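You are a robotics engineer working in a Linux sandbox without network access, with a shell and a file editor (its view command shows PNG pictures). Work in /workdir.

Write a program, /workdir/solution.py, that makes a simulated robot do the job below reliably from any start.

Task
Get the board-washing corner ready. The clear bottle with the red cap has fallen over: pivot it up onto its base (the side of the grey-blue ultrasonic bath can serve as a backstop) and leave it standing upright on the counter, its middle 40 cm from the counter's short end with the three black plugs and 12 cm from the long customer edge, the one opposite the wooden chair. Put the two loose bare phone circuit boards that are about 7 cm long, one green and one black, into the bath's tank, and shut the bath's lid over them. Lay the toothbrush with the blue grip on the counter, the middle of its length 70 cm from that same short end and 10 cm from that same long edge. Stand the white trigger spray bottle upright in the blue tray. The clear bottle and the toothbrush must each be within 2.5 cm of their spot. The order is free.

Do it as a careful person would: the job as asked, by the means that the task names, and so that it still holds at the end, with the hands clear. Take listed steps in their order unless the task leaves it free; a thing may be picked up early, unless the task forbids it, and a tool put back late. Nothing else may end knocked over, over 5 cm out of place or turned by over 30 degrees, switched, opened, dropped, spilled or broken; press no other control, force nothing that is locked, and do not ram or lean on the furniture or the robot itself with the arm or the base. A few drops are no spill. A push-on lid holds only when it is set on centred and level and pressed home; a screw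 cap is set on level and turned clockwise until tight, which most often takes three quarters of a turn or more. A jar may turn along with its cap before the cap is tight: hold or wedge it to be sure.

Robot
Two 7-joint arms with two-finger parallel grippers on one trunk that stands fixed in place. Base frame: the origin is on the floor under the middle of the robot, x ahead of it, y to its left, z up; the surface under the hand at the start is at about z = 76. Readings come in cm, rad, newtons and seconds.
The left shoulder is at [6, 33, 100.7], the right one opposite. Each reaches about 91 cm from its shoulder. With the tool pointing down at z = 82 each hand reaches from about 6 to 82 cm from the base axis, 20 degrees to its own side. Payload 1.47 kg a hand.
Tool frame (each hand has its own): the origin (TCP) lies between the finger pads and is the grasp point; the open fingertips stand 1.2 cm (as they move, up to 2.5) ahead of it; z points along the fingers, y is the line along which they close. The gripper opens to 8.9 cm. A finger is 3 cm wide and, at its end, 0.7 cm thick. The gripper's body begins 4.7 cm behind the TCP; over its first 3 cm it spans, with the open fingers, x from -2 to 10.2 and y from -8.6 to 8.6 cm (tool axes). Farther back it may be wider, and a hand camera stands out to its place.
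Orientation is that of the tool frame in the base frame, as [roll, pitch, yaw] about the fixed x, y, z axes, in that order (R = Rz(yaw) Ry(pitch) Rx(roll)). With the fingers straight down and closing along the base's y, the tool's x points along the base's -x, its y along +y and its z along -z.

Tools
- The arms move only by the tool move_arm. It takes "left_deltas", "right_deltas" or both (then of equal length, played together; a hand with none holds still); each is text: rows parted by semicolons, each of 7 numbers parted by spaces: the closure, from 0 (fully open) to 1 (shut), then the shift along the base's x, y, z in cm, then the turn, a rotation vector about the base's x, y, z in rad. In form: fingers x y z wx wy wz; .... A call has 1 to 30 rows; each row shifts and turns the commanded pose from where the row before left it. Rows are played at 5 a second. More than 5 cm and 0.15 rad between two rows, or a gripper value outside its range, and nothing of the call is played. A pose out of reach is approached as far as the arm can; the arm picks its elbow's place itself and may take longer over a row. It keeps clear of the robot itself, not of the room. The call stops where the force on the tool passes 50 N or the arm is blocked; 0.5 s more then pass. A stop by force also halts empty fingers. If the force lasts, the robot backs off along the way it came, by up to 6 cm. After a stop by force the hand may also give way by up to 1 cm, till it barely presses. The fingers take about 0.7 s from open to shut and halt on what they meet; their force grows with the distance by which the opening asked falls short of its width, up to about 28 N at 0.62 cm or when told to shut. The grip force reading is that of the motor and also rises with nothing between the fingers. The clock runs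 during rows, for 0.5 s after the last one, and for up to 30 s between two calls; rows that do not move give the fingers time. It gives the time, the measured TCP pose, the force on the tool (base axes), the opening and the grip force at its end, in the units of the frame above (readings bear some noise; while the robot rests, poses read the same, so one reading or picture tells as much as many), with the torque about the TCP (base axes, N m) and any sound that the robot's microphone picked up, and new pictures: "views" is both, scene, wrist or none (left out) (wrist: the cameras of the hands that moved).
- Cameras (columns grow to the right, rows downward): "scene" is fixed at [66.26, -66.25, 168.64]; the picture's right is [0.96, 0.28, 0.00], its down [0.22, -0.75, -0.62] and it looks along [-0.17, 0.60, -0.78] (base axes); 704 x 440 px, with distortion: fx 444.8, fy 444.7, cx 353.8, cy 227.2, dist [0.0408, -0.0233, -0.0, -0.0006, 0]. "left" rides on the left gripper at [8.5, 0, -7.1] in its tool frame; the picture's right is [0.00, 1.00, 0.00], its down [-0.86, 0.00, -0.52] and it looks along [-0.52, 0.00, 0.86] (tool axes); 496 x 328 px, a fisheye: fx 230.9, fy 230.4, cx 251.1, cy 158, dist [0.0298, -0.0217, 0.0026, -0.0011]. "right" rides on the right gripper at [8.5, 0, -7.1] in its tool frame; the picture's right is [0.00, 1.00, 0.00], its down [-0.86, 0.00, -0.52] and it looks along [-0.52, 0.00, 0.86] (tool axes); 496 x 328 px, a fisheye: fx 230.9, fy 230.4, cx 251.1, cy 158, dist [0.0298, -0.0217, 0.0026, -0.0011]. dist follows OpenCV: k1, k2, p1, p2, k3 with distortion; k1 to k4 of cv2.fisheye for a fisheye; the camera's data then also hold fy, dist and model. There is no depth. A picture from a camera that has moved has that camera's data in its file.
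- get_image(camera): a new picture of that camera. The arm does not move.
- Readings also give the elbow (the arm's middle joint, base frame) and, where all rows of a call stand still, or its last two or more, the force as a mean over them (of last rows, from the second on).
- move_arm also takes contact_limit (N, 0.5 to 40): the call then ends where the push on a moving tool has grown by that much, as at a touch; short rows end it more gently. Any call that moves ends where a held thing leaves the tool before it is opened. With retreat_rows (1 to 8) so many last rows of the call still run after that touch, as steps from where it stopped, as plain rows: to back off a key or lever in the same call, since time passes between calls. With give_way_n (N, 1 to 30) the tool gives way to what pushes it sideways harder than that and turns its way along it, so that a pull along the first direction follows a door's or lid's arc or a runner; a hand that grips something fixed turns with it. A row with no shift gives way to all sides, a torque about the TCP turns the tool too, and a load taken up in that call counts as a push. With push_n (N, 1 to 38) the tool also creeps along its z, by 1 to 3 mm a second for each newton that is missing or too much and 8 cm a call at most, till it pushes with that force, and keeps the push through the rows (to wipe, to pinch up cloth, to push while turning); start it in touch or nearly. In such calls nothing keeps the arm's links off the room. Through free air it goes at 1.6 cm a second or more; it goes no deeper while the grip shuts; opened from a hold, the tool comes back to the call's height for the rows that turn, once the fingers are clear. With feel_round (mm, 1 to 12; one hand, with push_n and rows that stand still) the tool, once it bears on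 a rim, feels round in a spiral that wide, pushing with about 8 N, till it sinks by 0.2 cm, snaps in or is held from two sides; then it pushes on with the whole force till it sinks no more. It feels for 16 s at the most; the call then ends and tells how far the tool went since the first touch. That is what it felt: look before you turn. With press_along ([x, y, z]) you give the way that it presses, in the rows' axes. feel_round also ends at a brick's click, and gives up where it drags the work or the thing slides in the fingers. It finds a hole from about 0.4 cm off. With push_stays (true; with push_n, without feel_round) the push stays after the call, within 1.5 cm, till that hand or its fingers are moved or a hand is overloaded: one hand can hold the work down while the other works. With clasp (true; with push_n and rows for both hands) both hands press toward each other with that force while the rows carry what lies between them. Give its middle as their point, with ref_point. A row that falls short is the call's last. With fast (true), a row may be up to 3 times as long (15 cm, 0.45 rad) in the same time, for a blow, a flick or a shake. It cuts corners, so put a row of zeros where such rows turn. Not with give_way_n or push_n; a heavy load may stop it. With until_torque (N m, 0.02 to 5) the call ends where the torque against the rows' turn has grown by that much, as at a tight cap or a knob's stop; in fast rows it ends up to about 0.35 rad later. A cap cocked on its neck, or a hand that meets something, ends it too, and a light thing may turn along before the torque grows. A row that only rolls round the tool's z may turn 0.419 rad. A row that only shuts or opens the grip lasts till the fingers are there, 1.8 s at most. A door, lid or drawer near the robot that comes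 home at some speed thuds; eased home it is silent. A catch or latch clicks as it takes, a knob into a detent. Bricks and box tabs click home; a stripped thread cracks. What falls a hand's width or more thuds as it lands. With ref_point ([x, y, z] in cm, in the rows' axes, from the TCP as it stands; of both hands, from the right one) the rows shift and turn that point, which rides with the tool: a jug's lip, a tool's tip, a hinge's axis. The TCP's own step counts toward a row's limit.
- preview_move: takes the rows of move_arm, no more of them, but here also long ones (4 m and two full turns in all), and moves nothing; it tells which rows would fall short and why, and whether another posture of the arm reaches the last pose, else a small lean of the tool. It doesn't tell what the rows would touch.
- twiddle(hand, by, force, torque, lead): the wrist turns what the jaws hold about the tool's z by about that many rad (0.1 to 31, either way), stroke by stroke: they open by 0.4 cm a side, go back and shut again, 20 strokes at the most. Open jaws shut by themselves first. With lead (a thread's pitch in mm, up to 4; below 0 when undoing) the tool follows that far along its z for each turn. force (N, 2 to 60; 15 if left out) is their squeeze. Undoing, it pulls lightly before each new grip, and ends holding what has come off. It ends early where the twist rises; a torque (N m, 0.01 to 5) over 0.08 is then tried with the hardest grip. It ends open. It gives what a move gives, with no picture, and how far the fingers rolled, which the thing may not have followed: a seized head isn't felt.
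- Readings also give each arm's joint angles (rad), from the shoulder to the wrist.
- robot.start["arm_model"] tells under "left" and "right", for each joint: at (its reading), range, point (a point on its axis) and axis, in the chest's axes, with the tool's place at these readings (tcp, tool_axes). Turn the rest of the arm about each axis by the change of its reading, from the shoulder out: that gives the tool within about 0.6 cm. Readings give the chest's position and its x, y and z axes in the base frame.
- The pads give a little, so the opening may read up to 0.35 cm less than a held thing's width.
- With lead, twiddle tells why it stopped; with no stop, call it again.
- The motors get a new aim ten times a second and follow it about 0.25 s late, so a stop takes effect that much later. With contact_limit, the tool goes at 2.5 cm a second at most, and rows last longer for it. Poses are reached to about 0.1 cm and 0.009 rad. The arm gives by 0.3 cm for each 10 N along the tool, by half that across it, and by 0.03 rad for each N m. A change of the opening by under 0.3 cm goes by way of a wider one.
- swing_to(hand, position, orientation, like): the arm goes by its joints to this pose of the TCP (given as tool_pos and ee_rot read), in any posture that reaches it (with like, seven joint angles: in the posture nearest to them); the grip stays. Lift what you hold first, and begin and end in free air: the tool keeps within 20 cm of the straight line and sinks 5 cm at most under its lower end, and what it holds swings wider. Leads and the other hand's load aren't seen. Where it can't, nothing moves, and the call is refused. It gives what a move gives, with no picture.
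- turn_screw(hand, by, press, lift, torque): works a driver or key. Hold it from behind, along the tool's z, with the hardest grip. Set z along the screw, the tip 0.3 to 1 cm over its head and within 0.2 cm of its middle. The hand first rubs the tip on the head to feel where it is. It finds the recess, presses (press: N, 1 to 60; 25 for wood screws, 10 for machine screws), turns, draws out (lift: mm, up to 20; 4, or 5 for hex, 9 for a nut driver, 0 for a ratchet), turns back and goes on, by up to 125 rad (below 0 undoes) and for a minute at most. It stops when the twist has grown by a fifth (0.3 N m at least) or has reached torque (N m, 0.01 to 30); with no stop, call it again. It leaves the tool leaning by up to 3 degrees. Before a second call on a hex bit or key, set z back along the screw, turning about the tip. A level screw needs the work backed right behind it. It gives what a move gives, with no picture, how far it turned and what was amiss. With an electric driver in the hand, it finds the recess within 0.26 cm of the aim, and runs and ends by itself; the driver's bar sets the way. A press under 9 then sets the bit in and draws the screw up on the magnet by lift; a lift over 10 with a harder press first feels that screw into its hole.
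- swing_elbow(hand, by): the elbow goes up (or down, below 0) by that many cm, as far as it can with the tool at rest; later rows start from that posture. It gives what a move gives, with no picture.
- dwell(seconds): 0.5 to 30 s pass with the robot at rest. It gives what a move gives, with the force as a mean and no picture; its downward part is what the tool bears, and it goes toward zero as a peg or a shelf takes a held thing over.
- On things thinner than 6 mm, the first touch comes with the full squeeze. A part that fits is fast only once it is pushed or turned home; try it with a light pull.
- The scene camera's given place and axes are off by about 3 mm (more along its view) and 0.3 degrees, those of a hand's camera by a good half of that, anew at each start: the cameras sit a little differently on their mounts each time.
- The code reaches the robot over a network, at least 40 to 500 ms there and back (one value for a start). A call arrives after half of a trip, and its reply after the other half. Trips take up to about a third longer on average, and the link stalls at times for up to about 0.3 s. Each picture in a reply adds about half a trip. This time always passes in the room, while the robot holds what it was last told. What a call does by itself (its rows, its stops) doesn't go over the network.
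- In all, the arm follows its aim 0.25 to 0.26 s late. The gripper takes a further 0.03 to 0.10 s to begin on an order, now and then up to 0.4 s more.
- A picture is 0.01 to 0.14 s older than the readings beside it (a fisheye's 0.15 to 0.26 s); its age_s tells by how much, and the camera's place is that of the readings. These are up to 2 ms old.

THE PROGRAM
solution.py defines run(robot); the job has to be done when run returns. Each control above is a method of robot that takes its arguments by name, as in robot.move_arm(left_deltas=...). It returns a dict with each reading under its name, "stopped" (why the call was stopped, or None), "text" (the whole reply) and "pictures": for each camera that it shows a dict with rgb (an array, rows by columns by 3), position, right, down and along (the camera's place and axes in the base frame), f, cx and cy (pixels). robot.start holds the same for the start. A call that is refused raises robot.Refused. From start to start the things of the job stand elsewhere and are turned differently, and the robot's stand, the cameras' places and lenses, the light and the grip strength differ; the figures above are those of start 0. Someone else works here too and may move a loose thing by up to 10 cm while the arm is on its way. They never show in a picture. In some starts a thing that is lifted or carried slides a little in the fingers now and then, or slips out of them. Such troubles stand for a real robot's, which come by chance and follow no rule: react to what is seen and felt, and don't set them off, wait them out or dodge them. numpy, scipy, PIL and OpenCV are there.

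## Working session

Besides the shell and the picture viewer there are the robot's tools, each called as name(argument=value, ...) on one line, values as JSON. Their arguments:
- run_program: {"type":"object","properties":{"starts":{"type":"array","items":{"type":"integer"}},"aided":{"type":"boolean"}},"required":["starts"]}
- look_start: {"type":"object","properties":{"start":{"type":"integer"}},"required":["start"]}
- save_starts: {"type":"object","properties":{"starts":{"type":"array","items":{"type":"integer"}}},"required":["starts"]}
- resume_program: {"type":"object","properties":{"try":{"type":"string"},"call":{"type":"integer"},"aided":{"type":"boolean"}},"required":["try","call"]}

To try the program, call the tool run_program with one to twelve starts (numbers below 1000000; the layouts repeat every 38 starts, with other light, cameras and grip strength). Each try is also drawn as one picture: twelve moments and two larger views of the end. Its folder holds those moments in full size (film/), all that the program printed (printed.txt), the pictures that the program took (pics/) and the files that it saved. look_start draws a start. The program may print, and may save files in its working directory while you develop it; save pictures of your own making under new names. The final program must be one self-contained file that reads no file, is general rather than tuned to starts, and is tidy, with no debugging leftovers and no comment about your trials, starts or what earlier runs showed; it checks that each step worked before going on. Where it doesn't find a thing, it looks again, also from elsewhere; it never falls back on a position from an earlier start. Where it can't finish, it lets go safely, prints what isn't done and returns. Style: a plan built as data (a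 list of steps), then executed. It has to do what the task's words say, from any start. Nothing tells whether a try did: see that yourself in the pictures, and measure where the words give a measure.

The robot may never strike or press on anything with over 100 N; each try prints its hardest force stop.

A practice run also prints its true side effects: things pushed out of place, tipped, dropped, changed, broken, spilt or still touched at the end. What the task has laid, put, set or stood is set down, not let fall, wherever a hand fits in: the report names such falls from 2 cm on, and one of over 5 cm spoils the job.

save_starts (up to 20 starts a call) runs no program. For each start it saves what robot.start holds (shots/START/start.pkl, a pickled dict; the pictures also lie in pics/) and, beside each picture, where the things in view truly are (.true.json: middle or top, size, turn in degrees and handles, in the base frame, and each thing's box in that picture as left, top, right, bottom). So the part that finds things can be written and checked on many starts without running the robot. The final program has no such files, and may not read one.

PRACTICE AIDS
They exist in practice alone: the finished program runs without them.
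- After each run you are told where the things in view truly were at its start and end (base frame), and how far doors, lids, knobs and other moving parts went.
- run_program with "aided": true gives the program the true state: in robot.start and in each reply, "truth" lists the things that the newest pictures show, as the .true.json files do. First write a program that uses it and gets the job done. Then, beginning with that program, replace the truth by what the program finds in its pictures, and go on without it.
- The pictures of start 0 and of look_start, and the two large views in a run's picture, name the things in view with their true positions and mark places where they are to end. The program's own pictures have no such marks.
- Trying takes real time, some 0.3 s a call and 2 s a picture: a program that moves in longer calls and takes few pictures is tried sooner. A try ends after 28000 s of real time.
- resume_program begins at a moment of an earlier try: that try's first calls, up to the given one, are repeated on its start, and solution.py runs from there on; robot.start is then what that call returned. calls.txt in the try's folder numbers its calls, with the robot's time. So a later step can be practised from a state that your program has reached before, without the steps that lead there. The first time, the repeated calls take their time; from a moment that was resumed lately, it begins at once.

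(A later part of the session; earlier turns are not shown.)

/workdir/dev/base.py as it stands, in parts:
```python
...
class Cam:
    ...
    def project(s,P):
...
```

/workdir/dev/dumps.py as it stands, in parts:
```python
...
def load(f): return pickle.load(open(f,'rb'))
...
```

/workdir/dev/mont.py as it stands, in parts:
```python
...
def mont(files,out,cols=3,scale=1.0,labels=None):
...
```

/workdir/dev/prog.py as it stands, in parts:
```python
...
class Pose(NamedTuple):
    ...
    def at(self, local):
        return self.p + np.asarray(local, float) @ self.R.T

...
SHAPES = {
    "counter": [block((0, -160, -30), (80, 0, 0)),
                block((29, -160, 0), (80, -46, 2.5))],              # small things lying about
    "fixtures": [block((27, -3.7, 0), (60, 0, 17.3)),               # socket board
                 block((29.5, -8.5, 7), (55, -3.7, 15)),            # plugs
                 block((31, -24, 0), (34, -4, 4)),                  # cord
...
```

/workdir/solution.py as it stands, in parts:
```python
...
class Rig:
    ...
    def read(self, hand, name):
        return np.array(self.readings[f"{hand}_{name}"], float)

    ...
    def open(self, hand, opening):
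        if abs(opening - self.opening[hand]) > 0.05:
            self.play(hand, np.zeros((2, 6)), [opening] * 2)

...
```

```bash
cd /workdir && python3 -c "import ast;ast.parse(open('solution.py').read())" && tail -50 solution.py | cut -c1-170 && grep -n "look_from\|side_views\|top_views" solution.py
```

```text
MODE='truth'
import sys, pickle, time, os
sys.path.insert(0, '/workdir/dev')
import world, types
np.set_printoptions(precision=2, suppress=True, linewidth=200)
_P = types.SimpleNamespace(**globals())
_S = dict(truth={}, fresh={}, n=0, calls=0, t0=time.time())
_call = Rig.call
import builtins
_LOG = open('log.txt', 'w', buffering=1)
def log(*a): builtins.print(*a, file=_LOG)
def print(*a): log(*a); builtins.print(*a)
def _take(reply):
    if reply.get('pictures'):
        T = world.keyed(reply.get('truth') or [])
        _S['fresh'] = T; _S['truth'].update(T)
        pickle.dump(dict(pictures=reply['pictures'], truth=T, all=dict(_S['truth']), readings={k: v for k, v in reply.items() if k not in ('pictures', 'text', 'truth')}, 
        log('      [look %d]' % _S['n']); _S['n'] += 1
def call(self, control, **a):
    r = _call(self, control, **a); _S['calls'] += 1
    h = a.get('hand') or ('left' if 'left_deltas' in a else 'right')
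    L = {**self.readings, **r}
    if control == 'preview_move':
        log('    #%d preview' % _S['calls'], r['text'][:200]); return r
    log('    #%d %s %s t%.0f' % (_S['calls'], control[:2], h[0], L['time_s']), L[h + '_tool_pos'], 'F', r.get(h + '_mean force', L[h + '_wrist_force']), 'q', np.round(L[h
    _take(r); return r
Rig.call = call
_init = Job.__init__
def init(self, robot):
    _init(self, robot); _take(robot.start); _S['job'] = self
Job.__init__ = init
_attempt = attempt
def attempt(what, action):
    log('==', what, '(real %.0f s)' % (time.time() - _S['t0'])); _S['tag'] = what
    return _attempt(what, action)
_find = find
def find(name, views, things):
    F = dict(_S['fresh'])
    for k in ('customer side_top', 'ultrasonic tank_top'):
        if k in _S['truth']: F[k] = _S['truth'][k]
    true = world.poses(_P, F).get(name)
    if MODE == 'truth':
        if true is not None and name in things and apart(true.p, things[name].p) > 0.3: (print if apart(true.p, things[name].p) > 1.5 else log)('      moved', 'look', _S[
        return true
    t0 = time.time(); got = _find(name, views, things)
    if got is None: log('      find', name, 'None', '' if true is None else 'MISSED', '%.1fs' % (time.time() - t0))
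    else: log('      find', name, got.p, '%.0f' % got.yaw, '' if true is None else 'err %s %.0f' % (got.p - true.p, wrapped(got.yaw - true.yaw)), '%.1fs' % (time.time() -
    return got
544:def top_views(point, counter):
548:def side_views(sprayer):
916:    def look_from(self, views, names):
929:        views = [top_views(counter.at((*area, 0)), counter) for area in (USUAL_AREAS[name], *SEARCH_AREAS)]
932:            views.insert(0, side_views(last) if name == "sprayer" else top_views(last.p, counter))
934:            if name in self.look_from(options, {name, *self.lying_about()}):
944:            self.look_from(top_views(counter.at((*area, 0)), counter), ["bath", *LOOSE])
```

run_program(starts=[41,46,52,70,73,44,50,63,69,67,43,58], aided=true)

```text
start 41: the program ran to its end; ended at 316 s after 152 calls; force stops 0; side effects: none; picture: runs/011_start41/film.png
truly, at the start (base frame, cm): bath fluid bottle middle [42.7, 23.0, 79.2], turned 90.0 degrees; customer side top [37.5, -23.0, 76.0], turned 90.0 degrees; corroded green phone board middle [41.0, 46.7, 76.1], turned -50.0 degrees; ultrasonic tank top [58.6, 25.0, 81.3], turned 90.0 degrees; corroded black phone board middle [34.6, 25.8, 76.1], turned 138.0 degrees; bath lid middle [52.3, 25.1, 91.7], turned to 99.8 degrees (shut 0.0, open 100.0); board brush middle [62.5, -10.0, 76.8], turned 82.0 degrees; alcohol spray middle [40.2, -50.8, 89.5], turned -136.0 degrees; blue parts tray top [47.0, -7.0, 76.3], turned 90.0 degrees; blue parts tray middle [47.0, -7.0, 76.8], turned 90.0 degrees; lid middle [33.6, 23.0, 79.1], turned 90.0 degrees; black phone battery middle [56.0, -7.5, 76.3], turned 86.0 degrees; blue phone battery middle [56.5, 2.5, 76.3], turned 104.0 degrees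; white phone battery middle [57.5, -15.0, 76.3], turned 98.0 degrees; ultrasonic bath plug middle [57.0, 50.9, 87.5], turned 0.0 degrees; bath start key middle [61.2, 14.3, 83.1], slid to -0.0 (shut 0.0, open 0.2)
truly, at the end (base frame, cm): bath fluid bottle middle [37.0, 16.8, 85.9], turned -24.0 degrees; customer side top [37.5, -23.0, 76.0], turned 90.0 degrees; bath lid middle [59.1, 25.0, 86.3], turned to -0.0 degrees (shut 0.0, open 100.0); board brush middle [35.0, -13.0, 76.8], turned 102.0 degrees; alcohol spray middle [47.2, -6.7, 89.9], turned -90.0 degrees; blue parts tray top [47.0, -7.0, 76.3], turned 90.0 degrees; ultrasonic bath plug middle [57.0, 50.9, 87.5], turned 0.0 degrees
truly, parts that move: bath lid turns from 0 (shut) to 100 (open) degrees: 99.8 at the start, -0 to 99.8 on the way, -0 at the end; bath start key slides from 0 (shut) to 2 (open) mm: -0 at the start, -0 to -0 on the way, -0 at the end; alcohol spray trigger turns from 0 (shut) to 20 (open) degrees: -0 at the start, -0 to -0 on the way, -0 at the end; warmer key slides from 0 (shut) to 2 (open) mm: -0 at the start, -0 to -0 on the way, -0 at the end; tweezer leg turns from 0 (shut) to 3 (open) degrees: -0 at the start, -0 to -0 on the way, -0 at the end
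put the black board into the tank if it lies free: no free way to handle the black board was found
All steps are done.

start 46: the program ran to its end; ended at 321 s after 138 calls; force stops 0; side effects: none; picture: runs/011_start46/film.png
truly, at the start (base frame, cm): bath fluid bottle middle [47.8, 19.9, 79.2], turned 90.0 degrees; customer side top [42.5, -28.0, 76.0], turned 90.0 degrees; corroded green phone board middle [33.6, 25.4, 76.1], turned -111.0 degrees; ultrasonic tank top [63.5, 20.0, 81.3], turned 90.0 degrees; corroded black phone board middle [43.7, 28.3, 76.1], turned -156.0 degrees; bath lid middle [57.2, 20.0, 91.7], turned to 100.0 degrees (shut 0.0, open 100.0); board brush middle [67.5, -15.0, 76.8], turned 82.0 degrees; alcohol spray middle [46.1, -39.9, 89.5], turned -173.0 degrees; blue parts tray top [51.7, -20.9, 76.3], turned -81.0 degrees; alcohol spray trigger middle [49.8, -39.4, 98.5], turned to -0.0 degrees (shut 0.0, open 20.0); lid middle [38.6, 19.9, 79.1], turned 90.0 degrees; blue parts tray middle [51.7, -20.9, 76.8], turned -81.0 degrees
truly, at the end (base frame, cm): bath fluid bottle middle [42.1, 11.8, 85.9], turned 30.0 degrees; customer side top [42.5, -28.0, 76.0], turned 90.0 degrees; bath lid middle [64.0, 20.0, 86.3], turned to -0.0 degrees (shut 0.0, open 100.0); board brush middle [40.0, -18.0, 76.8], turned 82.0 degrees; alcohol spray middle [51.4, -20.5, 89.9], turned -81.0 degrees; blue parts tray top [51.7, -20.9, 76.3], turned -81.0 degrees
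truly, parts that move: bath lid turns from 0 (shut) to 100 (open) degrees: 100 at the start, -0 to 100 on the way, -0 at the end; alcohol spray trigger turns from 0 (shut) to 20 (open) degrees: -0 at the start, -0 to -0 on the way, -0 at the end; bath start key slides from 0 (shut) to 2 (open) mm: -0 at the start, -0 to -0 on the way, -0 at the end; warmer key slides from 0 (shut) to 2 (open) mm: -0 at the start, -0 to -0 on the way, -0 at the end; tweezer leg turns from 0 (shut) to 3 (open) degrees: -0 at the start, -0 to -0 on the way, -0 at the end
All steps are done.

start 52: the program ran to its end; ended at 353 s after 149 calls; force stops 0; side effects: none; picture: runs/011_start52/film.png
truly, at the start (base frame, cm): bath fluid bottle middle [52.2, 19.9, 79.3], turned 89.0 degrees; customer side top [47.5, -28.0, 76.0], turned 90.0 degrees; corroded green phone board middle [58.5, 21.3, 76.2], turned -104.0 degrees; ultrasonic tank top [68.5, 20.0, 81.3], turned 90.0 degrees; corroded black phone board middle [54.6, 41.5, 76.1], turned -178.0 degrees; bath lid middle [62.2, 20.0, 91.7], turned to 100.0 degrees (shut 0.0, open 100.0); board brush middle [72.5, -15.0, 76.8], turned 82.0 degrees; alcohol spray middle [43.6, -46.2, 89.5], turned 80.0 degrees; blue parts tray top [55.3, -12.4, 76.3], turned 74.0 degrees; lid middle [43.1, 20.0, 78.8], turned 89.0 degrees; blue parts tray middle [55.3, -12.4, 76.8], turned 74.0 degrees; alcohol spray trigger middle [42.9, -49.8, 98.5], turned to -0.0 degrees (shut 0.0, open 20.0)
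truly, at the end (base frame, cm): bath fluid bottle middle [47.3, 11.9, 85.9], turned -156.0 degrees; customer side top [47.5, -28.0, 76.0], turned 90.0 degrees; bath lid middle [69.0, 20.0, 86.3], turned to -0.0 degrees (shut 0.0, open 100.0); board brush middle [45.0, -17.9, 76.8], turned 102.0 degrees; alcohol spray middle [55.1, -12.8, 89.9], turned 74.0 degrees; blue parts tray top [55.3, -12.4, 76.3], turned 74.0 degrees
truly, parts that move: bath lid turns from 0 (shut) to 100 (open) degrees: 100 at the start, -0 to 100 on the way, -0 at the end; alcohol spray trigger turns from 0 (shut) to 20 (open) degrees: -0 at the start, -0 to -0 on the way, -0 at the end; bath start key slides from 0 (shut) to 2 (open) mm: -0 at the start, -0 to -0 on the way, -0 at the end; warmer key slides from 0 (shut) to 2 (open) mm: -0 at the start, -0 to -0 on the way, -0 at the end; tweezer leg turns from 0 (shut) to 3 (open) degrees: -0 at the start, -0 to -0 on the way, -0 at the end
put the green board into the tank if it lies free: no free way to handle the green board was found
      moved look 9 green board [58.5 21.3 76. ] -> [47.6 19.8 76. ]
All steps are done.

start 70: the program ran to its end; ended at 300 s after 129 calls; force stops 0; side effects: none; picture: runs/011_start70/film.png
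truly, at the start (base frame, cm): bath fluid bottle middle [57.4, -31.5, 79.2], turned 43.0 degrees; customer side top [20.8, -60.5, 76.0], turned 45.0 degrees; corroded green phone board middle [64.1, -13.2, 76.1], turned 16.0 degrees; ultrasonic tank top [69.7, -41.4, 81.3], turned 45.0 degrees; corroded black phone board middle [56.9, -11.7, 76.1], turned -126.0 degrees; bath lid middle [65.2, -37.0, 91.7], turned to 100.0 degrees (shut 0.0, open 100.0); board brush middle [47.7, -69.0, 76.8], turned 37.0 degrees; alcohol spray middle [-0.8, -77.1, 89.5], turned 175.0 degrees; blue parts tray top [38.9, -55.9, 76.3], turned 45.0 degrees; lid middle [51.1, -24.8, 79.1], turned 43.0 degrees; blue parts tray middle [38.9, -55.9, 76.8], turned 45.0 degrees
truly, at the end (base frame, cm): bath fluid bottle middle [48.7, -31.8, 85.9], turned -71.0 degrees; customer side top [20.8, -60.5, 76.0], turned 45.0 degrees; corroded green phone board middle [69.8, -41.4, 81.5], turned 45.0 degrees; ultrasonic tank top [69.7, -41.4, 81.3], turned 45.0 degrees; corroded black phone board middle [69.7, -41.6, 81.8], turned -135.0 degrees; bath lid middle [70.0, -41.8, 86.3], turned to -0.0 degrees (shut 0.0, open 100.0); board brush middle [25.2, -52.5, 76.8], turned 107.0 degrees; alcohol spray middle [39.2, -55.5, 89.9], turned -135.0 degrees; blue parts tray top [38.9, -55.9, 76.3], turned 45.0 degrees; alcohol spray trigger middle [41.8, -52.9, 98.9], turned to -0.0 degrees (shut 0.0, open 20.0); lid middle [48.7, -31.8, 95.0], turned -71.0 degrees; blue parts tray middle [38.9, -55.9, 76.8], turned 45.0 degrees
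truly, parts that move: bath lid turns from 0 (shut) to 100 (open) degrees: 100 at the start, -0 to 100 on the way, -0 at the end; bath start key slides from 0 (shut) to 2 (open) mm: -0 at the start, -0 to -0 on the way, -0 at the end; alcohol spray trigger turns from 0 (shut) to 20 (open) degrees: -0 at the start, -0 to -0 on the way, -0 at the end; warmer key slides from 0 (shut) to 2 (open) mm: -0 at the start, -0 to -0 on the way, -0 at the end; tweezer leg turns from 0 (shut) to 3 (open) degrees: -0 at the start, -0 to -0 on the way, -0 at the end
All steps are done.

start 73: the program ran to its end; ended at 413 s after 181 calls; force stops 0; side effects: none; picture: runs/011_start73/film.png
truly, at the start (base frame, cm): bath fluid bottle middle [57.8, 14.9, 79.2], turned 90.0 degrees; customer side top [52.5, -33.0, 76.0], turned 90.0 degrees; corroded green phone board middle [64.5, 37.5, 76.1], turned -112.0 degrees; ultrasonic tank top [73.5, 15.0, 81.3], turned 90.0 degrees; corroded black phone board middle [43.6, 36.4, 76.1], turned -62.0 degrees; bath lid middle [67.2, 15.0, 91.7], turned to 100.0 degrees (shut 0.0, open 100.0); board brush middle [77.5, -20.0, 76.8], turned 82.0 degrees; alcohol spray middle [60.5, -32.7, 89.5], turned 114.0 degrees; blue parts tray top [46.1, -4.2, 76.3], turned 174.0 degrees; lid middle [48.6, 14.9, 79.1], turned 90.0 degrees; blue parts tray middle [46.1, -4.2, 76.8], turned 174.0 degrees; alcohol spray trigger middle [62.0, -36.1, 98.5], turned to -0.0 degrees (shut 0.0, open 20.0)
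truly, at the end (base frame, cm): bath fluid bottle middle [51.9, 7.1, 85.9], turned -156.0 degrees; customer side top [52.5, -33.0, 76.0], turned 90.0 degrees; bath lid middle [74.0, 15.0, 86.3], turned to -0.0 degrees (shut 0.0, open 100.0); board brush middle [50.0, -21.8, 76.8], turned 173.0 degrees; alcohol spray middle [46.5, -4.2, 89.9], turned 174.0 degrees; blue parts tray top [46.1, -4.2, 76.3], turned 174.0 degrees
truly, parts that move: bath lid turns from 0 (shut) to 100 (open) degrees: 100 at the start, -0 to 100 on the way, -0 at the end; alcohol spray trigger turns from 0 (shut) to 20 (open) degrees: -0 at the start, -0 to -0 on the way, -0 at the end; bath start key slides from 0 (shut) to 2 (open) mm: -0 at the start, -0 to -0 on the way, -0 at the end; warmer key slides from 0 (shut) to 2 (open) mm: -0 at the start, -0 to -0 on the way, -0 at the end; tweezer leg turns from 0 (shut) to 3 (open) degrees: -0 at the start, -0 to -0 on the way, -0 at the end
put the green board into the tank if it lies free: no free way to handle the green board was found
put the green board into the tank: the fingers did not get hold of the green board
put the green board into the tank: the fingers did not get hold of the green board
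put the green board into the tank: the fingers did not get hold of the green board
shut the lid: a board is still outside the tank
put the green board into the tank if it lies free: no free way to handle the green board was found
All steps are done.

start 44: the program ran to its end; ended at 355 s after 154 calls; force stops 0; side effects: none; picture: runs/011_start44/film.png
truly, at the start (base frame, cm): bath fluid bottle middle [52.8, 14.9, 79.2], turned 90.0 degrees; customer side top [47.5, -33.0, 76.0], turned 90.0 degrees; corroded green phone board middle [56.8, 21.0, 76.1], turned 161.0 degrees; ultrasonic tank top [68.5, 15.0, 81.3], turned 90.0 degrees; corroded black phone board middle [54.4, 31.8, 76.1], turned 1.0 degrees; bath lid middle [62.2, 15.0, 91.7], turned to 100.0 degrees (shut 0.0, open 100.0); board brush middle [72.5, -20.0, 76.8], turned 82.0 degrees; alcohol spray middle [47.7, -72.3, 89.5], turned -165.0 degrees; blue parts tray top [57.0, -17.0, 76.3], turned 90.0 degrees; lid middle [43.6, 14.9, 79.1], turned 90.0 degrees; ultrasonic bath middle [68.5, 12.3, 80.9], turned 90.0 degrees; bath start key middle [71.1, 4.3, 83.1], slid to -0.0 (shut 0.0, open 0.2); blue parts tray middle [57.0, -17.0, 76.8], turned 90.0 degrees
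truly, at the end (base frame, cm): bath fluid bottle middle [47.2, 7.1, 85.9], turned 4.0 degrees; customer side top [47.5, -33.0, 76.0], turned 90.0 degrees; ultrasonic tank top [68.5, 15.0, 81.3], turned 90.0 degrees; bath lid middle [69.0, 15.0, 86.3], turned to -0.0 degrees (shut 0.0, open 100.0); board brush middle [45.0, -22.9, 76.8], turned 82.0 degrees; alcohol spray middle [57.1, -16.6, 89.9], turned -90.0 degrees; blue parts tray top [57.0, -17.0, 76.3], turned 90.0 degrees
truly, parts that move: bath lid turns from 0 (shut) to 100 (open) degrees: 100 at the start, -0 to 100 on the way, -0 at the end; bath start key slides from 0 (shut) to 2 (open) mm: -0 at the start, -0 to -0 on the way, -0 at the end; alcohol spray trigger turns from 0 (shut) to 20 (open) degrees: -0 at the start, -0 to -0 on the way, -0 at the end; warmer key slides from 0 (shut) to 2 (open) mm: -0 at the start, -0 to -0 on the way, -0 at the end; tweezer leg turns from 0 (shut) to 3 (open) degrees: -0 at the start, -0 to -0 on the way, -0 at the end
put the green board into the tank if it lies free: no free way to handle the green board was found
All steps are done.

start 50: the program ran to its end; ended at 217 s after 106 calls; force stops 0; side effects: wet board was dropped, not set down; picture: runs/011_start50/film.png
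truly, at the start (base frame, cm): bath fluid bottle middle [57.8, 24.9, 79.2], turned 90.0 degrees; customer side top [52.5, -23.0, 76.0], turned 90.0 degrees; corroded green phone board middle [42.5, 39.9, 76.1], turned 109.0 degrees; ultrasonic tank top [73.5, 25.0, 81.3], turned 90.0 degrees; corroded black phone board middle [62.5, 32.0, 76.1], turned -115.0 degrees; bath lid middle [67.2, 25.0, 91.7], turned to 100.0 degrees (shut 0.0, open 100.0); board brush middle [77.5, -10.0, 76.8], turned 82.0 degrees; alcohol spray middle [58.7, -50.5, 89.5], turned 90.0 degrees; blue parts tray top [62.0, -7.0, 76.3], turned 90.0 degrees; lid middle [48.6, 24.9, 79.1], turned 90.0 degrees; blue parts tray middle [62.0, -7.0, 76.8], turned 90.0 degrees; ultrasonic bath middle [73.5, 22.2, 80.9], turned 90.0 degrees; bath start key middle [76.1, 14.3, 83.1], slid to -0.0 (shut 0.0, open 0.2)
truly, at the end (base frame, cm): bath fluid bottle middle [52.0, 16.8, 85.9], turned 5.0 degrees; customer side top [52.5, -23.0, 76.0], turned 90.0 degrees; corroded green phone board middle [64.3, 33.2, 76.4], turned 94.0 degrees; ultrasonic tank top [73.5, 25.0, 81.3], turned 90.0 degrees; corroded black phone board middle [62.5, 32.0, 76.1], turned -115.0 degrees; bath lid middle [67.2, 25.0, 91.7], turned to 100.0 degrees (shut 0.0, open 100.0); board brush middle [49.8, -13.2, 76.8], turned 82.0 degrees; alcohol spray middle [62.0, -7.2, 89.9], turned 90.0 degrees; blue parts tray top [62.0, -7.0, 76.3], turned 90.0 degrees
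truly, parts that move: bath lid turns from 0 (shut) to 100 (open) degrees: 100 at the start, 100 to 100 on the way, 100 at the end; bath start key slides from 0 (shut) to 2 (open) mm: -0 at the start, -0 to -0 on the way, -0 at the end; alcohol spray trigger turns from 0 (shut) to 20 (open) degrees: -0 at the start, -0 to -0 on the way, -0 at the end; tweezer leg turns from 0 (shut) to 3 (open) degrees: -0 at the start, -0 to -0 on the way, -0 at the end
put the green board into the tank if it lies free: the left arm stopped in row 14 (left hand): the held thing left the tool; the commanded pose is now the measured one
      moved look 6 green board [42.5 39.9 76. ] -> [64.3 33.2 76. ]
put the green board into the tank if it lies free: no free way to handle the green board was found
put the black board into the tank if it lies free: no free way to handle the black board was found
put the green board into the tank: no free way to handle the green board was found
put the black board into the tank: no free way to handle the black board was found
shut the lid: a board is still outside the tank
put the green board into the tank if it lies free: no free way to handle the green board was found
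put the black board into the tank if it lies free: no free way to handle the black board was found
put the green board into the tank: no free way to handle the green board was found
put the black board into the tank: no free way to handle the black board was found
shut the lid: a board is still outside the tank
put the green board into the tank if it lies free: no free way to handle the green board was found
put the black board into the tank if it lies free: no free way to handle the black board was found
put the green board into the tank: no free way to handle the green board was found
put the black board into the tank: no free way to handle the black board was found
shut the lid: a board is still outside the tank
Not done: put the green board into the tank; put the black board into the tank; shut the lid

start 63: the program ran to its end; ended at 346 s after 164 calls; force stops 0; side effects: none; picture: runs/011_start63/film.png
truly, at the start (base frame, cm): bath fluid bottle middle [57.6, 20.3, 79.3], turned 87.0 degrees; customer side top [52.5, -23.0, 76.0], turned 90.0 degrees; corroded green phone board middle [53.1, 31.7, 76.1], turned -117.0 degrees; ultrasonic tank top [73.5, 25.0, 81.3], turned 90.0 degrees; corroded black phone board middle [60.4, 26.2, 76.1], turned -115.0 degrees; bath lid middle [67.2, 25.0, 91.7], turned to 100.0 degrees (shut 0.0, open 100.0); board brush middle [77.5, -10.0, 76.8], turned 82.0 degrees; alcohol spray middle [46.7, -64.4, 89.5], turned -75.0 degrees; blue parts tray top [62.0, -7.0, 76.3], turned 90.0 degrees; lid middle [48.4, 20.7, 79.3], turned 87.0 degrees; blue parts tray middle [62.0, -7.0, 76.8], turned 90.0 degrees
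truly, at the end (base frame, cm): bath fluid bottle middle [51.8, 17.1, 85.9], turned 119.0 degrees; customer side top [52.5, -23.0, 76.0], turned 90.0 degrees; bath lid middle [74.0, 25.0, 86.3], turned to -0.0 degrees (shut 0.0, open 100.0); board brush middle [50.0, -13.0, 76.8], turned 82.0 degrees; alcohol spray middle [62.0, -6.8, 89.9], turned -90.0 degrees; blue parts tray top [62.0, -7.0, 76.3], turned 90.0 degrees
truly, parts that move: bath lid turns from 0 (shut) to 100 (open) degrees: 100 at the start, -0 to 100 on the way, -0 at the end; alcohol spray trigger turns from 0 (shut) to 20 (open) degrees: -0 at the start, -0 to -0 on the way, -0 at the end; bath start key slides from 0 (shut) to 2 (open) mm: -0 at the start, -0 to -0 on the way, -0 at the end; warmer key slides from 0 (shut) to 2 (open) mm: -0 at the start, -0 to -0 on the way, -0 at the end; tweezer leg turns from 0 (shut) to 3 (open) degrees: -0 at the start, -0 to -0 on the way, -0 at the end
put the black board into the tank if it lies free: no free way to handle the black board was found
      moved look 12 bottle [49.91 12.98 75.9 ] -> [51.6 12.7 76. ]
All steps are done.

start 69: the program ran to its end; ended at 325 s after 147 calls; force stops 0; side effects: none; picture: runs/011_start69/film.png
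truly, at the start (base frame, cm): bath fluid bottle middle [57.7, 19.8, 79.5], turned 90.0 degrees; customer side top [52.5, -28.0, 76.0], turned 90.0 degrees; corroded green phone board middle [61.7, 33.6, 76.1], turned -128.0 degrees; ultrasonic tank top [73.5, 20.0, 81.3], turned 90.0 degrees; corroded black phone board middle [58.6, 20.5, 76.1], turned 83.0 degrees; bath lid middle [67.2, 20.0, 91.7], turned to 100.0 degrees (shut 0.0, open 100.0); board brush middle [77.5, -15.0, 76.8], turned 82.0 degrees; alcohol spray middle [43.5, -44.8, 89.5], turned -114.0 degrees; blue parts tray top [62.0, -12.0, 76.3], turned 90.0 degrees; alcohol spray trigger middle [45.0, -41.4, 98.5], turned to -0.0 degrees (shut 0.0, open 20.0); lid middle [48.5, 19.9, 79.5], turned 90.0 degrees
truly, at the end (base frame, cm): bath fluid bottle middle [52.1, 12.0, 85.9], turned 5.0 degrees; customer side top [52.5, -28.0, 76.0], turned 90.0 degrees; bath lid middle [74.0, 20.0, 86.3], turned to -0.0 degrees (shut 0.0, open 100.0); board brush middle [50.0, -17.9, 76.8], turned 82.0 degrees; alcohol spray middle [62.1, -11.6, 89.9], turned -90.0 degrees; blue parts tray top [62.0, -12.0, 76.3], turned 90.0 degrees
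truly, parts that move: bath lid turns from 0 (shut) to 100 (open) degrees: 100 at the start, -0 to 100 on the way, -0 at the end; alcohol spray trigger turns from 0 (shut) to 20 (open) degrees: -0 at the start, -0 to -0 on the way, -0 at the end; bath start key slides from 0 (shut) to 2 (open) mm: -0 at the start, -0 to -0 on the way, -0 at the end; warmer key slides from 0 (shut) to 2 (open) mm: -0 at the start, -0 to -0 on the way, -0 at the end; tweezer leg turns from 0 (shut) to 3 (open) degrees: -0 at the start, -0 to -0 on the way, -0 at the end
put the black board into the tank if it lies free: no free way to handle the black board was found
      moved look 9 black board [58.6 20.5 76. ] -> [55.1 22.4 76. ]
All steps are done.

start 67: the program ran to its end; ended at 314 s after 147 calls; force stops 0; side effects: none; picture: runs/011_start67/film.png
truly, at the start (base frame, cm): bath fluid bottle middle [57.8, 19.9, 79.2], turned 90.0 degrees; customer side top [52.5, -28.0, 76.0], turned 90.0 degrees; corroded green phone board middle [55.0, 27.4, 76.1], turned -99.0 degrees; ultrasonic tank top [73.5, 20.0, 81.3], turned 90.0 degrees; corroded black phone board middle [64.3, 42.5, 76.1], turned 141.0 degrees; bath lid middle [67.2, 20.0, 91.7], turned to 100.0 degrees (shut 0.0, open 100.0); board brush middle [77.5, -15.0, 76.8], turned 82.0 degrees; alcohol spray middle [64.2, -57.6, 89.5], turned 55.0 degrees; blue parts tray top [62.0, -12.0, 76.3], turned 90.0 degrees; lid middle [48.6, 19.9, 79.1], turned 90.0 degrees; blue parts tray middle [62.0, -12.0, 76.8], turned 90.0 degrees
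truly, at the end (base frame, cm): bath fluid bottle middle [52.1, 12.3, 85.9], turned 4.0 degrees; customer side top [52.5, -28.0, 76.0], turned 90.0 degrees; bath lid middle [74.0, 20.0, 86.3], turned to -0.0 degrees (shut 0.0, open 100.0); board brush middle [50.0, -18.2, 76.8], turned 82.0 degrees; alcohol spray middle [61.9, -12.6, 89.9], turned 90.0 degrees; blue parts tray top [62.0, -12.0, 76.3], turned 90.0 degrees
truly, parts that move: bath lid turns from 0 (shut) to 100 (open) degrees: 100 at the start, -0 to 100 on the way, -0 at the end; alcohol spray trigger turns from 0 (shut) to 20 (open) degrees: -0 at the start, -0 to -0 on the way, -0 at the end; bath start key slides from 0 (shut) to 2 (open) mm: -0 at the start, -0 to -0 on the way, -0 at the end; warmer key slides from 0 (shut) to 2 (open) mm: -0 at the start, -0 to -0 on the way, -0 at the end; tweezer leg turns from 0 (shut) to 3 (open) degrees: -0 at the start, -0 to -0 on the way, -0 at the end
put the green board into the tank if it lies free: no free way to handle the green board was found
put the black board into the tank if it lies free: the fingers did not get hold of the black board
put the black board into the tank if it lies free: the fingers did not get hold of the black board
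All steps are done.

start 43: the program ran to its end; ended at 321 s after 149 calls; force stops 0; side effects: none; picture: runs/011_start43/film.png
truly, at the start (base frame, cm): bath fluid bottle middle [52.7, 19.7, 79.2], turned 90.0 degrees; customer side top [47.5, -28.0, 76.0], turned 90.0 degrees; corroded green phone board middle [45.3, 21.6, 76.1], turned -21.0 degrees; ultrasonic tank top [68.5, 20.0, 81.3], turned 90.0 degrees; corroded black phone board middle [52.2, 28.7, 76.1], turned -176.0 degrees; bath lid middle [62.2, 20.0, 91.7], turned to 100.0 degrees (shut 0.0, open 100.0); board brush middle [72.5, -15.0, 76.8], turned 82.0 degrees; alcohol spray middle [39.2, -50.0, 89.5], turned 4.0 degrees; blue parts tray top [55.7, -8.6, 76.3], turned -73.0 degrees; lid middle [43.6, 19.7, 79.1], turned 90.0 degrees; alcohol spray trigger middle [35.5, -50.3, 98.5], turned to -0.0 degrees (shut 0.0, open 20.0); ultrasonic bath plug middle [67.0, 45.9, 87.5], turned 0.0 degrees
truly, at the end (base frame, cm): bath fluid bottle middle [46.8, 12.1, 85.9], turned 3.0 degrees; customer side top [47.5, -28.0, 76.0], turned 90.0 degrees; bath lid middle [69.0, 20.0, 86.3], turned to -0.0 degrees (shut 0.0, open 100.0); board brush middle [45.1, -17.9, 76.8], turned 82.0 degrees; alcohol spray middle [55.4, -8.1, 89.9], turned -73.0 degrees; blue parts tray top [55.7, -8.6, 76.3], turned -73.0 degrees
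truly, parts that move: bath lid turns from 0 (shut) to 100 (open) degrees: 100 at the start, -0 to 100 on the way, -0 at the end; alcohol spray trigger turns from 0 (shut) to 20 (open) degrees: -0 at the start, -0 to -0 on the way, -0 at the end; bath start key slides from 0 (shut) to 2 (open) mm: -0 at the start, -0 to -0 on the way, -0 at the end; warmer key slides from 0 (shut) to 2 (open) mm: -0 at the start, -0 to -0 on the way, -0 at the end; tweezer leg turns from 0 (shut) to 3 (open) degrees: -0 at the start, -0 to -0 on the way, -0 at the end
put the green board into the tank if it lies free: no free way to handle the green board was found
All steps are done.

start 58: the program ran to its end; ended at 310 s after 149 calls; force stops 0; side effects: none; picture: runs/011_start58/film.png
truly, at the start (base frame, cm): bath fluid bottle middle [57.5, 19.8, 79.5], turned 90.0 degrees; customer side top [52.5, -28.0, 76.0], turned 90.0 degrees; corroded green phone board middle [58.2, 20.2, 76.1], turned 167.0 degrees; ultrasonic tank top [73.5, 20.0, 81.3], turned 90.0 degrees; corroded black phone board middle [56.3, 27.4, 76.1], turned -163.0 degrees; bath lid middle [67.2, 20.0, 91.7], turned to 100.0 degrees (shut 0.0, open 100.0); board brush middle [77.5, -15.0, 76.8], turned 82.0 degrees; alcohol spray middle [52.9, -49.6, 89.5], turned -175.0 degrees; blue parts tray top [61.5, -3.3, 76.3], turned -96.0 degrees; lid middle [48.3, 19.9, 79.5], turned 90.0 degrees; blue parts tray middle [61.5, -3.3, 76.8], turned -96.0 degrees; alcohol spray trigger middle [56.5, -49.3, 98.5], turned to -0.0 degrees (shut 0.0, open 20.0)
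truly, at the end (base frame, cm): bath fluid bottle middle [51.9, 12.1, 85.9], turned 4.0 degrees; customer side top [52.5, -28.0, 76.0], turned 90.0 degrees; bath lid middle [74.0, 20.0, 86.3], turned to -0.0 degrees (shut 0.0, open 100.0); board brush middle [50.0, -18.0, 76.8], turned 82.0 degrees; alcohol spray middle [61.5, -2.8, 89.9], turned -96.0 degrees; blue parts tray top [61.5, -3.3, 76.3], turned -96.0 degrees
truly, parts that move: bath lid turns from 0 (shut) to 100 (open) degrees: 100 at the start, -0 to 100 on the way, -0 at the end; alcohol spray trigger turns from 0 (shut) to 20 (open) degrees: -0 at the start, -0 to -0 on the way, -0 at the end; bath start key slides from 0 (shut) to 2 (open) mm: -0 at the start, -0 to -0 on the way, -0 at the end; warmer key slides from 0 (shut) to 2 (open) mm: -0 at the start, -0 to -0 on the way, -0 at the end; tweezer leg turns from 0 (shut) to 3 (open) degrees: -0 at the start, -0 to -0 on the way, -0 at the end
put the green board into the tank if it lies free: no free way to handle the green board was found
put the black board into the tank if it lies free: the left arm stopped in row 17 (left hand): the held thing left the tool; the commanded pose is now the measured one
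      moved look 6 black board [56.3 27.4 76. ] -> [73.3  22.5  82.55]
put the black board into the tank if it lies free: no free way to handle the black board was found
      moved look 8 green board [58.2 20.2 76. ] -> [56.5 20.6 76. ]
All steps are done.
```

```bash
cd /workdir; for s in 50 58; do echo "--- $s"; grep -B9 -A3 "left the tool" runs/011_start$s/log.txt | head -16 | cut -c1-200; done; for s in 73 67; do echo "--- $s"; grep -B9 "did not get hold" runs/011_start$s/log.txt | cut -c1-170| grep -v "look\|preview"; done
```

```text
--- 50
    #14 mo l t36 [42.98, 40.17, 86.45] F [-0.8, -0.3, -0.2] q [-0.6 -0.2  0.4  2.5  0.1  0.8  0.1] w 8.59 lim   
    #15 mo l t37 [42.97, 40.17, 86.45] F [0.03, -0.25, 0.15] q [-0.6 -0.2  0.4  2.5  0.1  0.8  0.1] w 8.59 lim   
      [look 5]
    #16 preview every row is in reach
    #17 mo l t38 [43.1, 40.14, 86.34] F [0.5, 0.1, -0.1] q [-0.6 -0.2  0.4  2.5  0.1  0.8  0.1] w 8.59 lim   
    #18 mo l t42 [43.16, 40.03, 78.13] F [0.0, -0.2, -0.6] q [-0.6  0.1  0.4  2.6 -0.1  0.5  0.2] w 8.59 lim 3  
    #19 mo l t44 [43.11, 40.03, 77.33] F [-0.4, -0.1, 0.7] q [-0.6  0.1  0.4  2.6 -0.1  0.5  0.2] w 8.89 lim 3 TOUCH 
    #20 mo l t46 [43.17, 40.01, 77.82] F [-0.95, -1.38, 5.56] q [-0.6  0.1  0.4  2.6 -0.1  0.5  0.2] w 7.18 lim   
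    #21 mo l t52 [43.1, 40.02, 100.3] F [0.2, 0.1, 0.3] q [-0.5 -0.3  0.3  2.3  0.1  1.2  0. ] w 7.18 lim   
    #22 mo l t55 [64.57, 29.73, 100.78] F [0.6, -0.4, -0.8] q [-0.3  0.2  0.5  1.7 -0.2  1.   0.3] w 6.44 lim  stopped in row 14 (left hand): the held thing left the tool; the commanded pose is now th
    #23 mo l t57 [64.56, 29.91, 100.94] F [-0.48, -0.04, -0.01] q [-0.3  0.2  0.5  1.7 -0.2  1.   0.3] w 8.53 lim   
    #24 mo l t58 [64.5, 29.58, 105.85] F [0.0, 0.4, 0.3] q [-0.3  0.2  0.5  1.6 -0.1  1.2  0.3] w 8.53 lim   
put the green board into the tank if it lies free: the left arm stopped in row 14 (left hand): the held thing left the tool; the commanded pose is now the measured one
== put the green board into the tank if it lies free (real 79 s)
    #25 mo l t61 [43.03, 40.32, 86.4] F [-0.1, 0.0, 0.6] q [-0.5 -0.2  0.3  2.5  0.1  0.8  0.1] w 8.53 lim   
    #26 mo l t62 [43.06, 40.29, 86.42] F [0.25, -0.18, 0.08] q [-0.5 -0.2  0.3  2.5  0.1  0.8  0.1] w 8.53 lim   
--- 58
    #16 mo l t36 [56.04, 27.79, 86.48] F [0.1, -0.5, 0.3] q [-0.6  0.3  0.8  2.1 -0.3  0.9  2.2] w 8.59 lim   
    #17 mo l t37 [56.01, 27.83, 86.48] F [0.23, -0.18, -0.1] q [-0.6  0.3  0.8  2.1 -0.3  0.9  2.2] w 8.59 lim   
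      [look 5]
    #18 preview every row is in reach
    #19 mo l t38 [56.13, 28.02, 86.37] F [0.5, 0.1, -0.4] q [-0.6  0.3  0.8  2.  -0.3  0.9  2.2] w 8.59 lim   
    #20 mo l t42 [56.09, 27.92, 78.37] F [0.0, -0.3, -0.1] q [-0.6  0.5  0.7  2.1 -0.5  0.7  2.3] w 8.59 lim 3  
    #21 mo l t44 [56.22, 27.96, 77.34] F [-0.2, 0.4, 0.0] q [-0.5  0.5  0.7  2.1 -0.5  0.7  2.3] w 8.59 lim 3 TOUCH 
    #22 mo l t46 [56.09, 28.01, 77.84] F [-0.03, -0.03, 3.58] q [-0.5  0.5  0.7  2.1 -0.5  0.7  2.3] w 7.21 lim   
    #23 mo l t52 [56.13, 28.06, 100.25] F [-0.1, 0.6, 0.2] q [-0.7  0.1  0.8  1.8 -0.1  1.2  2. ] w 7.21 lim   
    #24 mo l t56 [73.4, 20.62, 101.25] F [0.1, -0.5, -0.5] q [-0.4  0.7  0.9  1.2 -0.7  1.2  0.7] w 6.32 lim  stopped in row 17 (left hand): the held thing left the tool; the commanded pose is now the
    #25 mo l t57 [73.4, 20.64, 101.3] F [0.16, 0.0, 0.01] q [-0.4  0.7  0.9  1.2 -0.7  1.2  0.7] w 8.57 lim   
    #26 mo l t58 [73.29, 20.63, 106.33] F [-1.2, -0.4, -0.1] q [-0.3  0.7  0.9  1.1 -0.7  1.3  0.6] w 8.57 lim   
put the black board into the tank if it lies free: the left arm stopped in row 17 (left hand): the held thing left the tool; the commanded pose is now the measured one
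== put the black board into the tank if it lies free (real 82 s)
    #27 mo l t61 [57.24, 23.6, 113.98] F [-0.2, 0.5, 0.6] q [-1.1 -0.2  1.2  1.7  0.1  1.2  0.2] w 8.57 lim   
    #28 sw l t64 [56.16, 28.0, 114.02] F [0.5, -0.1, 1.0] q [0.1 0.1 0.  1.4 0.  1.6 2. ] w 8.57 lim   
--- 73
    #58 sw l t131 [57.64, 38.99, 113.97] F [0.0, 0.2, -0.2] q [ 0.9 -0.1 -1.   1.7  0.   1.2 -0.5] w 6.36 lim   
    #59 mo l t133 [57.63, 38.97, 113.97] F [-0.06, 0.13, 0.11] q [ 0.9 -0.1 -1.   1.7  0.   1.2 -0.5] w 8.55 lim   
    #60 mo l t136 [60.16, 39.3, 85.59] F [1.0, -0.6, 0.0] q [ 0.7  0.3 -0.8  2.2  1.2  0.5 -1.5] w 8.55 lim   
    #61 mo l t137 [60.16, 39.28, 85.62] F [-0.11, -0.16, 0.03] q [ 0.7  0.3 -0.9  2.2  1.2  0.5 -1.5] w 8.55 lim   
    #63 mo l t139 [60.2, 39.24, 85.6] F [-0.2, -0.4, -0.3] q [ 0.7  0.3 -0.9  2.2  1.2  0.5 -1.5] w 8.55 lim   
    #64 mo l t143 [63.7, 37.78, 79.43] F [-2.9, -0.1, -1.1] q [ 0.6  0.6 -0.7  2.1  1.5  0.5 -1.6] w 8.58 lim 3 TOUCH 
    #65 mo l t144 [60.27, 39.21, 85.74] F [0.4, 1.0, 0.7] q [ 0.6  0.3 -0.8  2.2  1.2  0.5 -1.5] w 8.56 lim   
put the green board into the tank: the fingers did not get hold of the green board
== put the green board into the tank (real 214 s)
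    #66 mo l t145 [60.18, 39.25, 85.66] F [0.3, -0.4, 0.1] q [ 0.6  0.3 -0.8  2.2  1.2  0.5 -1.5] w 8.56 lim   
    #67 mo l t147 [60.19, 39.25, 85.66] F [0.08, -0.01, 0.1] q [ 0.6  0.3 -0.8  2.2  1.2  0.5 -1.5] w 8.56 lim   
    #69 mo l t148 [60.21, 39.25, 85.56] F [0.0, 0.7, -0.5] q [ 0.6  0.3 -0.8  2.2  1.2  0.5 -1.5] w 8.56 lim   
    #70 mo l t152 [63.71, 37.8, 79.57] F [-3.0, -0.9, 0.5] q [ 0.5  0.6 -0.7  2.1  1.5  0.5 -1.6] w 8.56 lim 3 TOUCH 
    #71 mo l t154 [60.23, 39.17, 85.74] F [-0.3, 0.3, -0.5] q [ 0.7  0.3 -0.8  2.2  1.2  0.5 -1.5] w 8.56 lim   
put the green board into the tank: the fingers did not get hold of the green board
== put the green board into the tank (real 227 s)
    #72 mo l t155 [60.16, 39.28, 85.59] F [-0.4, -0.6, 0.6] q [ 0.6  0.3 -0.8  2.2  1.2  0.5 -1.5] w 8.56 lim   
    #73 mo l t156 [60.16, 39.29, 85.59] F [0.1, 0.09, -0.06] q [ 0.6  0.3 -0.8  2.2  1.2  0.5 -1.5] w 8.56 lim   
    #75 mo l t158 [60.16, 39.26, 85.59] F [-0.1, 0.2, 0.5] q [ 0.6  0.3 -0.8  2.2  1.2  0.5 -1.5] w 8.56 lim   
    #76 mo l t161 [62.86, 38.24, 81.11] F [-1.8, -0.3, 0.4] q [ 0.6  0.5 -0.7  2.1  1.4  0.5 -1.6] w 8.58 lim 3 TOUCH 
    #77 mo l t163 [60.3, 39.13, 85.62] F [0.0, -0.6, 0.3] q [ 0.6  0.3 -0.8  2.2  1.2  0.5 -1.5] w 8.55 lim   
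put the green board into the tank: the fingers did not get hold of the green board
--- 67
    #12 sw r t27 [26.01, -60.04, 118.02] F [0.7, 0.2, 0.2] q [-0.9 -0.4 -0.   1.8  0.   1.7 -0.1] w 8.86 lim   
    #13 mo l t29 [26.01, 60.0, 117.99] F [0.08, 0.09, 0.06] q [-0.9 -0.4 -0.   1.8 -0.   1.7 -0. ] w 8.58 lim   
    #14 mo l t35 [63.71, 41.85, 86.45] F [0.3, 0.0, 0.0] q [-0.4  0.5  0.3  1.7 -0.2  1.  -2.3] w 8.58 lim   
    #15 mo l t36 [63.69, 41.87, 86.47] F [0.18, -0.03, -0.18] q [-0.4  0.5  0.3  1.7 -0.2  1.  -2.3] w 8.58 lim   
    #17 mo l t38 [63.99, 42.1, 86.39] F [0.5, -0.3, 0.3] q [-0.4  0.5  0.3  1.7 -0.2  1.  -2.3] w 8.58 lim   
    #18 mo l t39 [64.02, 42.13, 84.83] F [0.4, -0.3, 0.9] q [-0.4  0.5  0.3  1.7 -0.2  0.9 -2.3] w 8.58 lim 3 TOUCH 
    #19 mo l t40 [63.78, 41.98, 86.35] F [0.3, 0.3, 0.7] q [-0.4  0.5  0.3  1.7 -0.2  1.  -2.3] w 8.58 lim   
put the black board into the tank if it lies free: the fingers did not get hold of the black board
== put the black board into the tank if it lies free (real 53 s)
    #20 mo l t42 [63.97, 42.0, 86.36] F [0.3, 0.9, 0.1] q [-0.4  0.5  0.3  1.7 -0.2  1.  -2.3] w 8.58 lim   
    #21 mo l t43 [63.97, 42.01, 86.38] F [0.23, 0.11, 0.12] q [-0.4  0.5  0.3  1.7 -0.2  1.  -2.3] w 8.58 lim   
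    #23 mo l t44 [63.99, 42.11, 86.4] F [0.0, 0.5, 0.1] q [-0.4  0.5  0.3  1.7 -0.2  1.  -2.3] w 8.58 lim   
    #24 mo l t46 [64.1, 42.05, 84.84] F [-0.6, -0.7, 0.7] q [-0.4  0.5  0.3  1.7 -0.2  1.  -2.3] w 8.58 lim 3 TOUCH 
    #25 mo l t47 [64.06, 42.04, 86.35] F [0.8, -0.4, -0.2] q [-0.4  0.5  0.3  1.7 -0.2  1.  -2.3] w 8.58 lim   
put the black board into the tank if it lies free: the fingers did not get hold of the black board
```

```bash
cd /workdir && grep -h "w 7\.[0-4]" runs/011_*/log.txt | grep -v "lim 3" | awk '{print}' | grep "7[67]\.[0-9]*\]" | cut -c1-150 | head -40; tail -3 runs/011_start50/calls.txt | cut -c1-300; grep -n "" runs/011_start50/calls.txt | sed -n 14,26p | cut -c1-260
```

```text
    #20 mo l t44 [41.6, 47.09, 77.84] F [0.17, 0.03, 5.92] q [-0.7  0.1  0.3  2.6 -0.1  0.5  0.4] w 7.19 lim   
    #82 mo l t168 [34.97, 26.25, 77.84] F [0.69, 0.55, 4.05] q [ 1.5 -0.8 -1.5  2.8 -1.2  0.9  1.9] w 7.2 lim   
    #20 mo l t44 [52.15, 29.37, 77.84] F [-1.71, 0.06, 5.43] q [-0.6  0.4  0.7  2.3 -0.4  0.6  2. ] w 7.19 lim   
    #78 mo l t163 [45.6, 22.25, 77.86] F [0.34, 0.15, 4.96] q [-0.7  0.3  0.9  2.5 -0.4  0.6  1.8] w 7.21 lim   
    #21 mo l t48 [54.45, 32.34, 77.84] F [-1.12, 0.17, 5.47] q [-0.6  0.4  0.6  2.2 -0.4  0.6  1.9] w 7.21 lim   
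    #84 mo l t191 [45.65, 22.84, 77.84] F [0.09, 0.73, 3.39] q [-0.3  0.2  0.5  2.5 -0.2  0.5 -0.1] w 7.19 lim   
    #20 mo l t47 [34.29, 25.12, 77.84] F [-0.22, 1.78, 6.27] q [-0.3 -0.2  0.6  2.9  0.3  0.4 -0.3] w 7.19 lim   
    #37 mo l t94 [44.0, 27.8, 77.85] F [-0.75, 0.49, 3.43] q [ 2.  -0.4 -1.9  2.5 -0.7  0.6 -0.5] w 7.22 lim   
    #20 mo l t46 [43.17, 40.01, 77.82] F [-0.95, -1.38, 5.56] q [-0.6  0.1  0.4  2.6 -0.1  0.5  0.2] w 7.18 lim   
    #19 mo l t51 [54.56, 40.89, 77.86] F [-0.21, 0.09, 2.65] q [-0.4  0.4  0.2  2.2 -0.1  0.6 -1.6] w 7.22 lim   
    #77 mo l t182 [48.09, 20.11, 77.82] F [-0.11, -0.46, 5.98] q [-0.6  0.4  0.8  2.3 -0.5  0.6  1.3] w 7.19 lim   
    #22 mo l t46 [56.09, 28.01, 77.84] F [-0.03, -0.03, 3.58] q [-0.5  0.5  0.7  2.1 -0.5  0.7  2.3] w 7.21 lim   
    #21 mo l t48 [52.57, 31.9, 77.84] F [-0.07, -0.95, 4.01] q [-0.1  0.3  0.1  2.3 -0.1  0.6  2.7] w 7.19 lim   
    #93 mo l t188 [49.59, 33.2, 77.85] F [0.1, -1.02, 4.13] q [-0.   0.2  0.   2.4 -0.   0.5  2.6] w 7.18 lim   
    #32 mo l t63 [63.91, 42.15, 77.85] F [0.17, -1.62, 3.52] q [-0.4  0.6  0.2  1.7 -0.2  0.8 -2.3] w 7.2 lim   
    #76 mo l t160 [54.43, 27.55, 77.85] F [-1.06, 0.49, 4.99] q [ 1.1  0.6 -1.   2.1  0.8  0.8  2.6] w 7.19 lim   
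    #20 mo l t45 [61.29, 33.89, 77.84] F [0.33, -0.87, 4.31] q [-0.5  0.6  0.5  1.9 -0.4  0.8  2.7] w 7.22 lim   
    #77 mo l t166 [54.7, 22.79, 77.84] F [0.78, -0.59, 2.87] q [ 1.1  0.6 -0.9  2.1  0.7  0.8  2.1] w 7.17 lim   
    #19 mo r t45 [64.4, -13.79, 77.83] F [-1.01, -0.74, 3.96] q [ 0.3  0.7  0.   1.6 -0.   0.8  1.6] w 7.2 lim   
    #35 mo r t90 [57.41, -12.08, 77.84] F [0.13, -0.25, 2.9] q [ 0.4  0.5 -0.   1.9  0.   0.7  1. ] w 7.19 lim   
    #22 mo l t50 [44.16, 36.71, 77.83] F [0.75, 0.06, 3.89] q [-0.6  0.1  0.5  2.6 -0.1  0.5  0.5] w 7.2 lim   
    #163 mo l t355 [57.53, 31.31, 77.82] F [-0.05, 0.91, 5.11] q [ 0.9  0.7 -0.9  2.   0.8  0.8  2.1] w 7.19 lim   
104 211.2 s move_arm
105 214.4 s move_arm
106 216.6 s swing_to
14:14 35.9 s move_arm
15:15 36.9 s move_arm
16:16 37.3 s preview_move
17:17 38.3 s move_arm
18:18 42.2 s move_arm
19:19 44.2 s move_arm
20:20 46.5 s move_arm
21:21 51.9 s move_arm
22:22 55.2 s move_arm
23:23 56.6 s move_arm
24:24 58.2 s move_arm
25:25 61.3 s move_arm
26:26 62.3 s move_arm
```

```bash
cd /workdir && grep -n "look\|did not" runs/011_start73/log.txt | sed -n 8,22p | cut -c1-100; cat > dev/ov.py <<'EOF'
"""overlay of SHAPES on a picture"""
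import sys; sys.path.insert(0,'/workdir/dev')
import numpy as np, cv2, itertools, prog as P
from base import Cam
def overlay(pic,things,names,scale=2):
    c=Cam(pic); im=cv2.resize(pic['rgb'][...,::-1].copy(),None,fx=scale,fy=scale,interpolation=cv2.INTER_CUBIC)
    for n in names:
        if n not in things: continue
        pose=P.Pose(*things[n])
        for m,h,r in P.SHAPES[n]:
            h=h+r
            if h.max()>50: continue
            cs=np.array(list(itertools.product((-1,1),repeat=3)))
            for a,b in itertools.combinations(cs,2):
                if (a!=b).sum()==1:
                    uv=(c.project(pose.at(m+np.linspace(a,b,20)*h))+.5)*scale-.5
                    if np.abs(uv).max()<5000: cv2.polylines(im,[np.round(uv).astype(np.int32)],False,(0,0,255),1)
    return im
EOF
python3 - <<'EOF'
import sys; sys.path.insert(0,'/workdir/dev')
from ov import *; from dumps import load; from mont import mont
ims=[]
for run,k in (('011_start73',11),('011_start67',5),('011_start67',1),('011_start67',2)):
    d=load(f'/workdir/runs/{run}/look{k:02d}.pkl')
    p=[v for kk,v in d['pictures'].items() if kk!='scene'][0]
    ims.append(overlay(p,d['things'],['fixtures','bath','lid']))
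mont(ims,'/workdir/v/a.png',2)
EOF
```

```text
36:      [look 6]
42:      [look 7]
49:      [look 8]
71:      [look 9]
72:      moved look 9 bottle [55.55 22.58 76.  ] -> [55.5 23.4 76. ]
79:      [look 10]
84:put the green board into the tank: the fingers did not get hold of the green board
88:      [look 11]
93:put the green board into the tank: the fingers did not get hold of the green board
97:      [look 12]
102:put the green board into the tank: the fingers did not get hold of the green board
109:      [look 13]
117:      [look 14]
123:      [look 15]
133:      [look 16]
```

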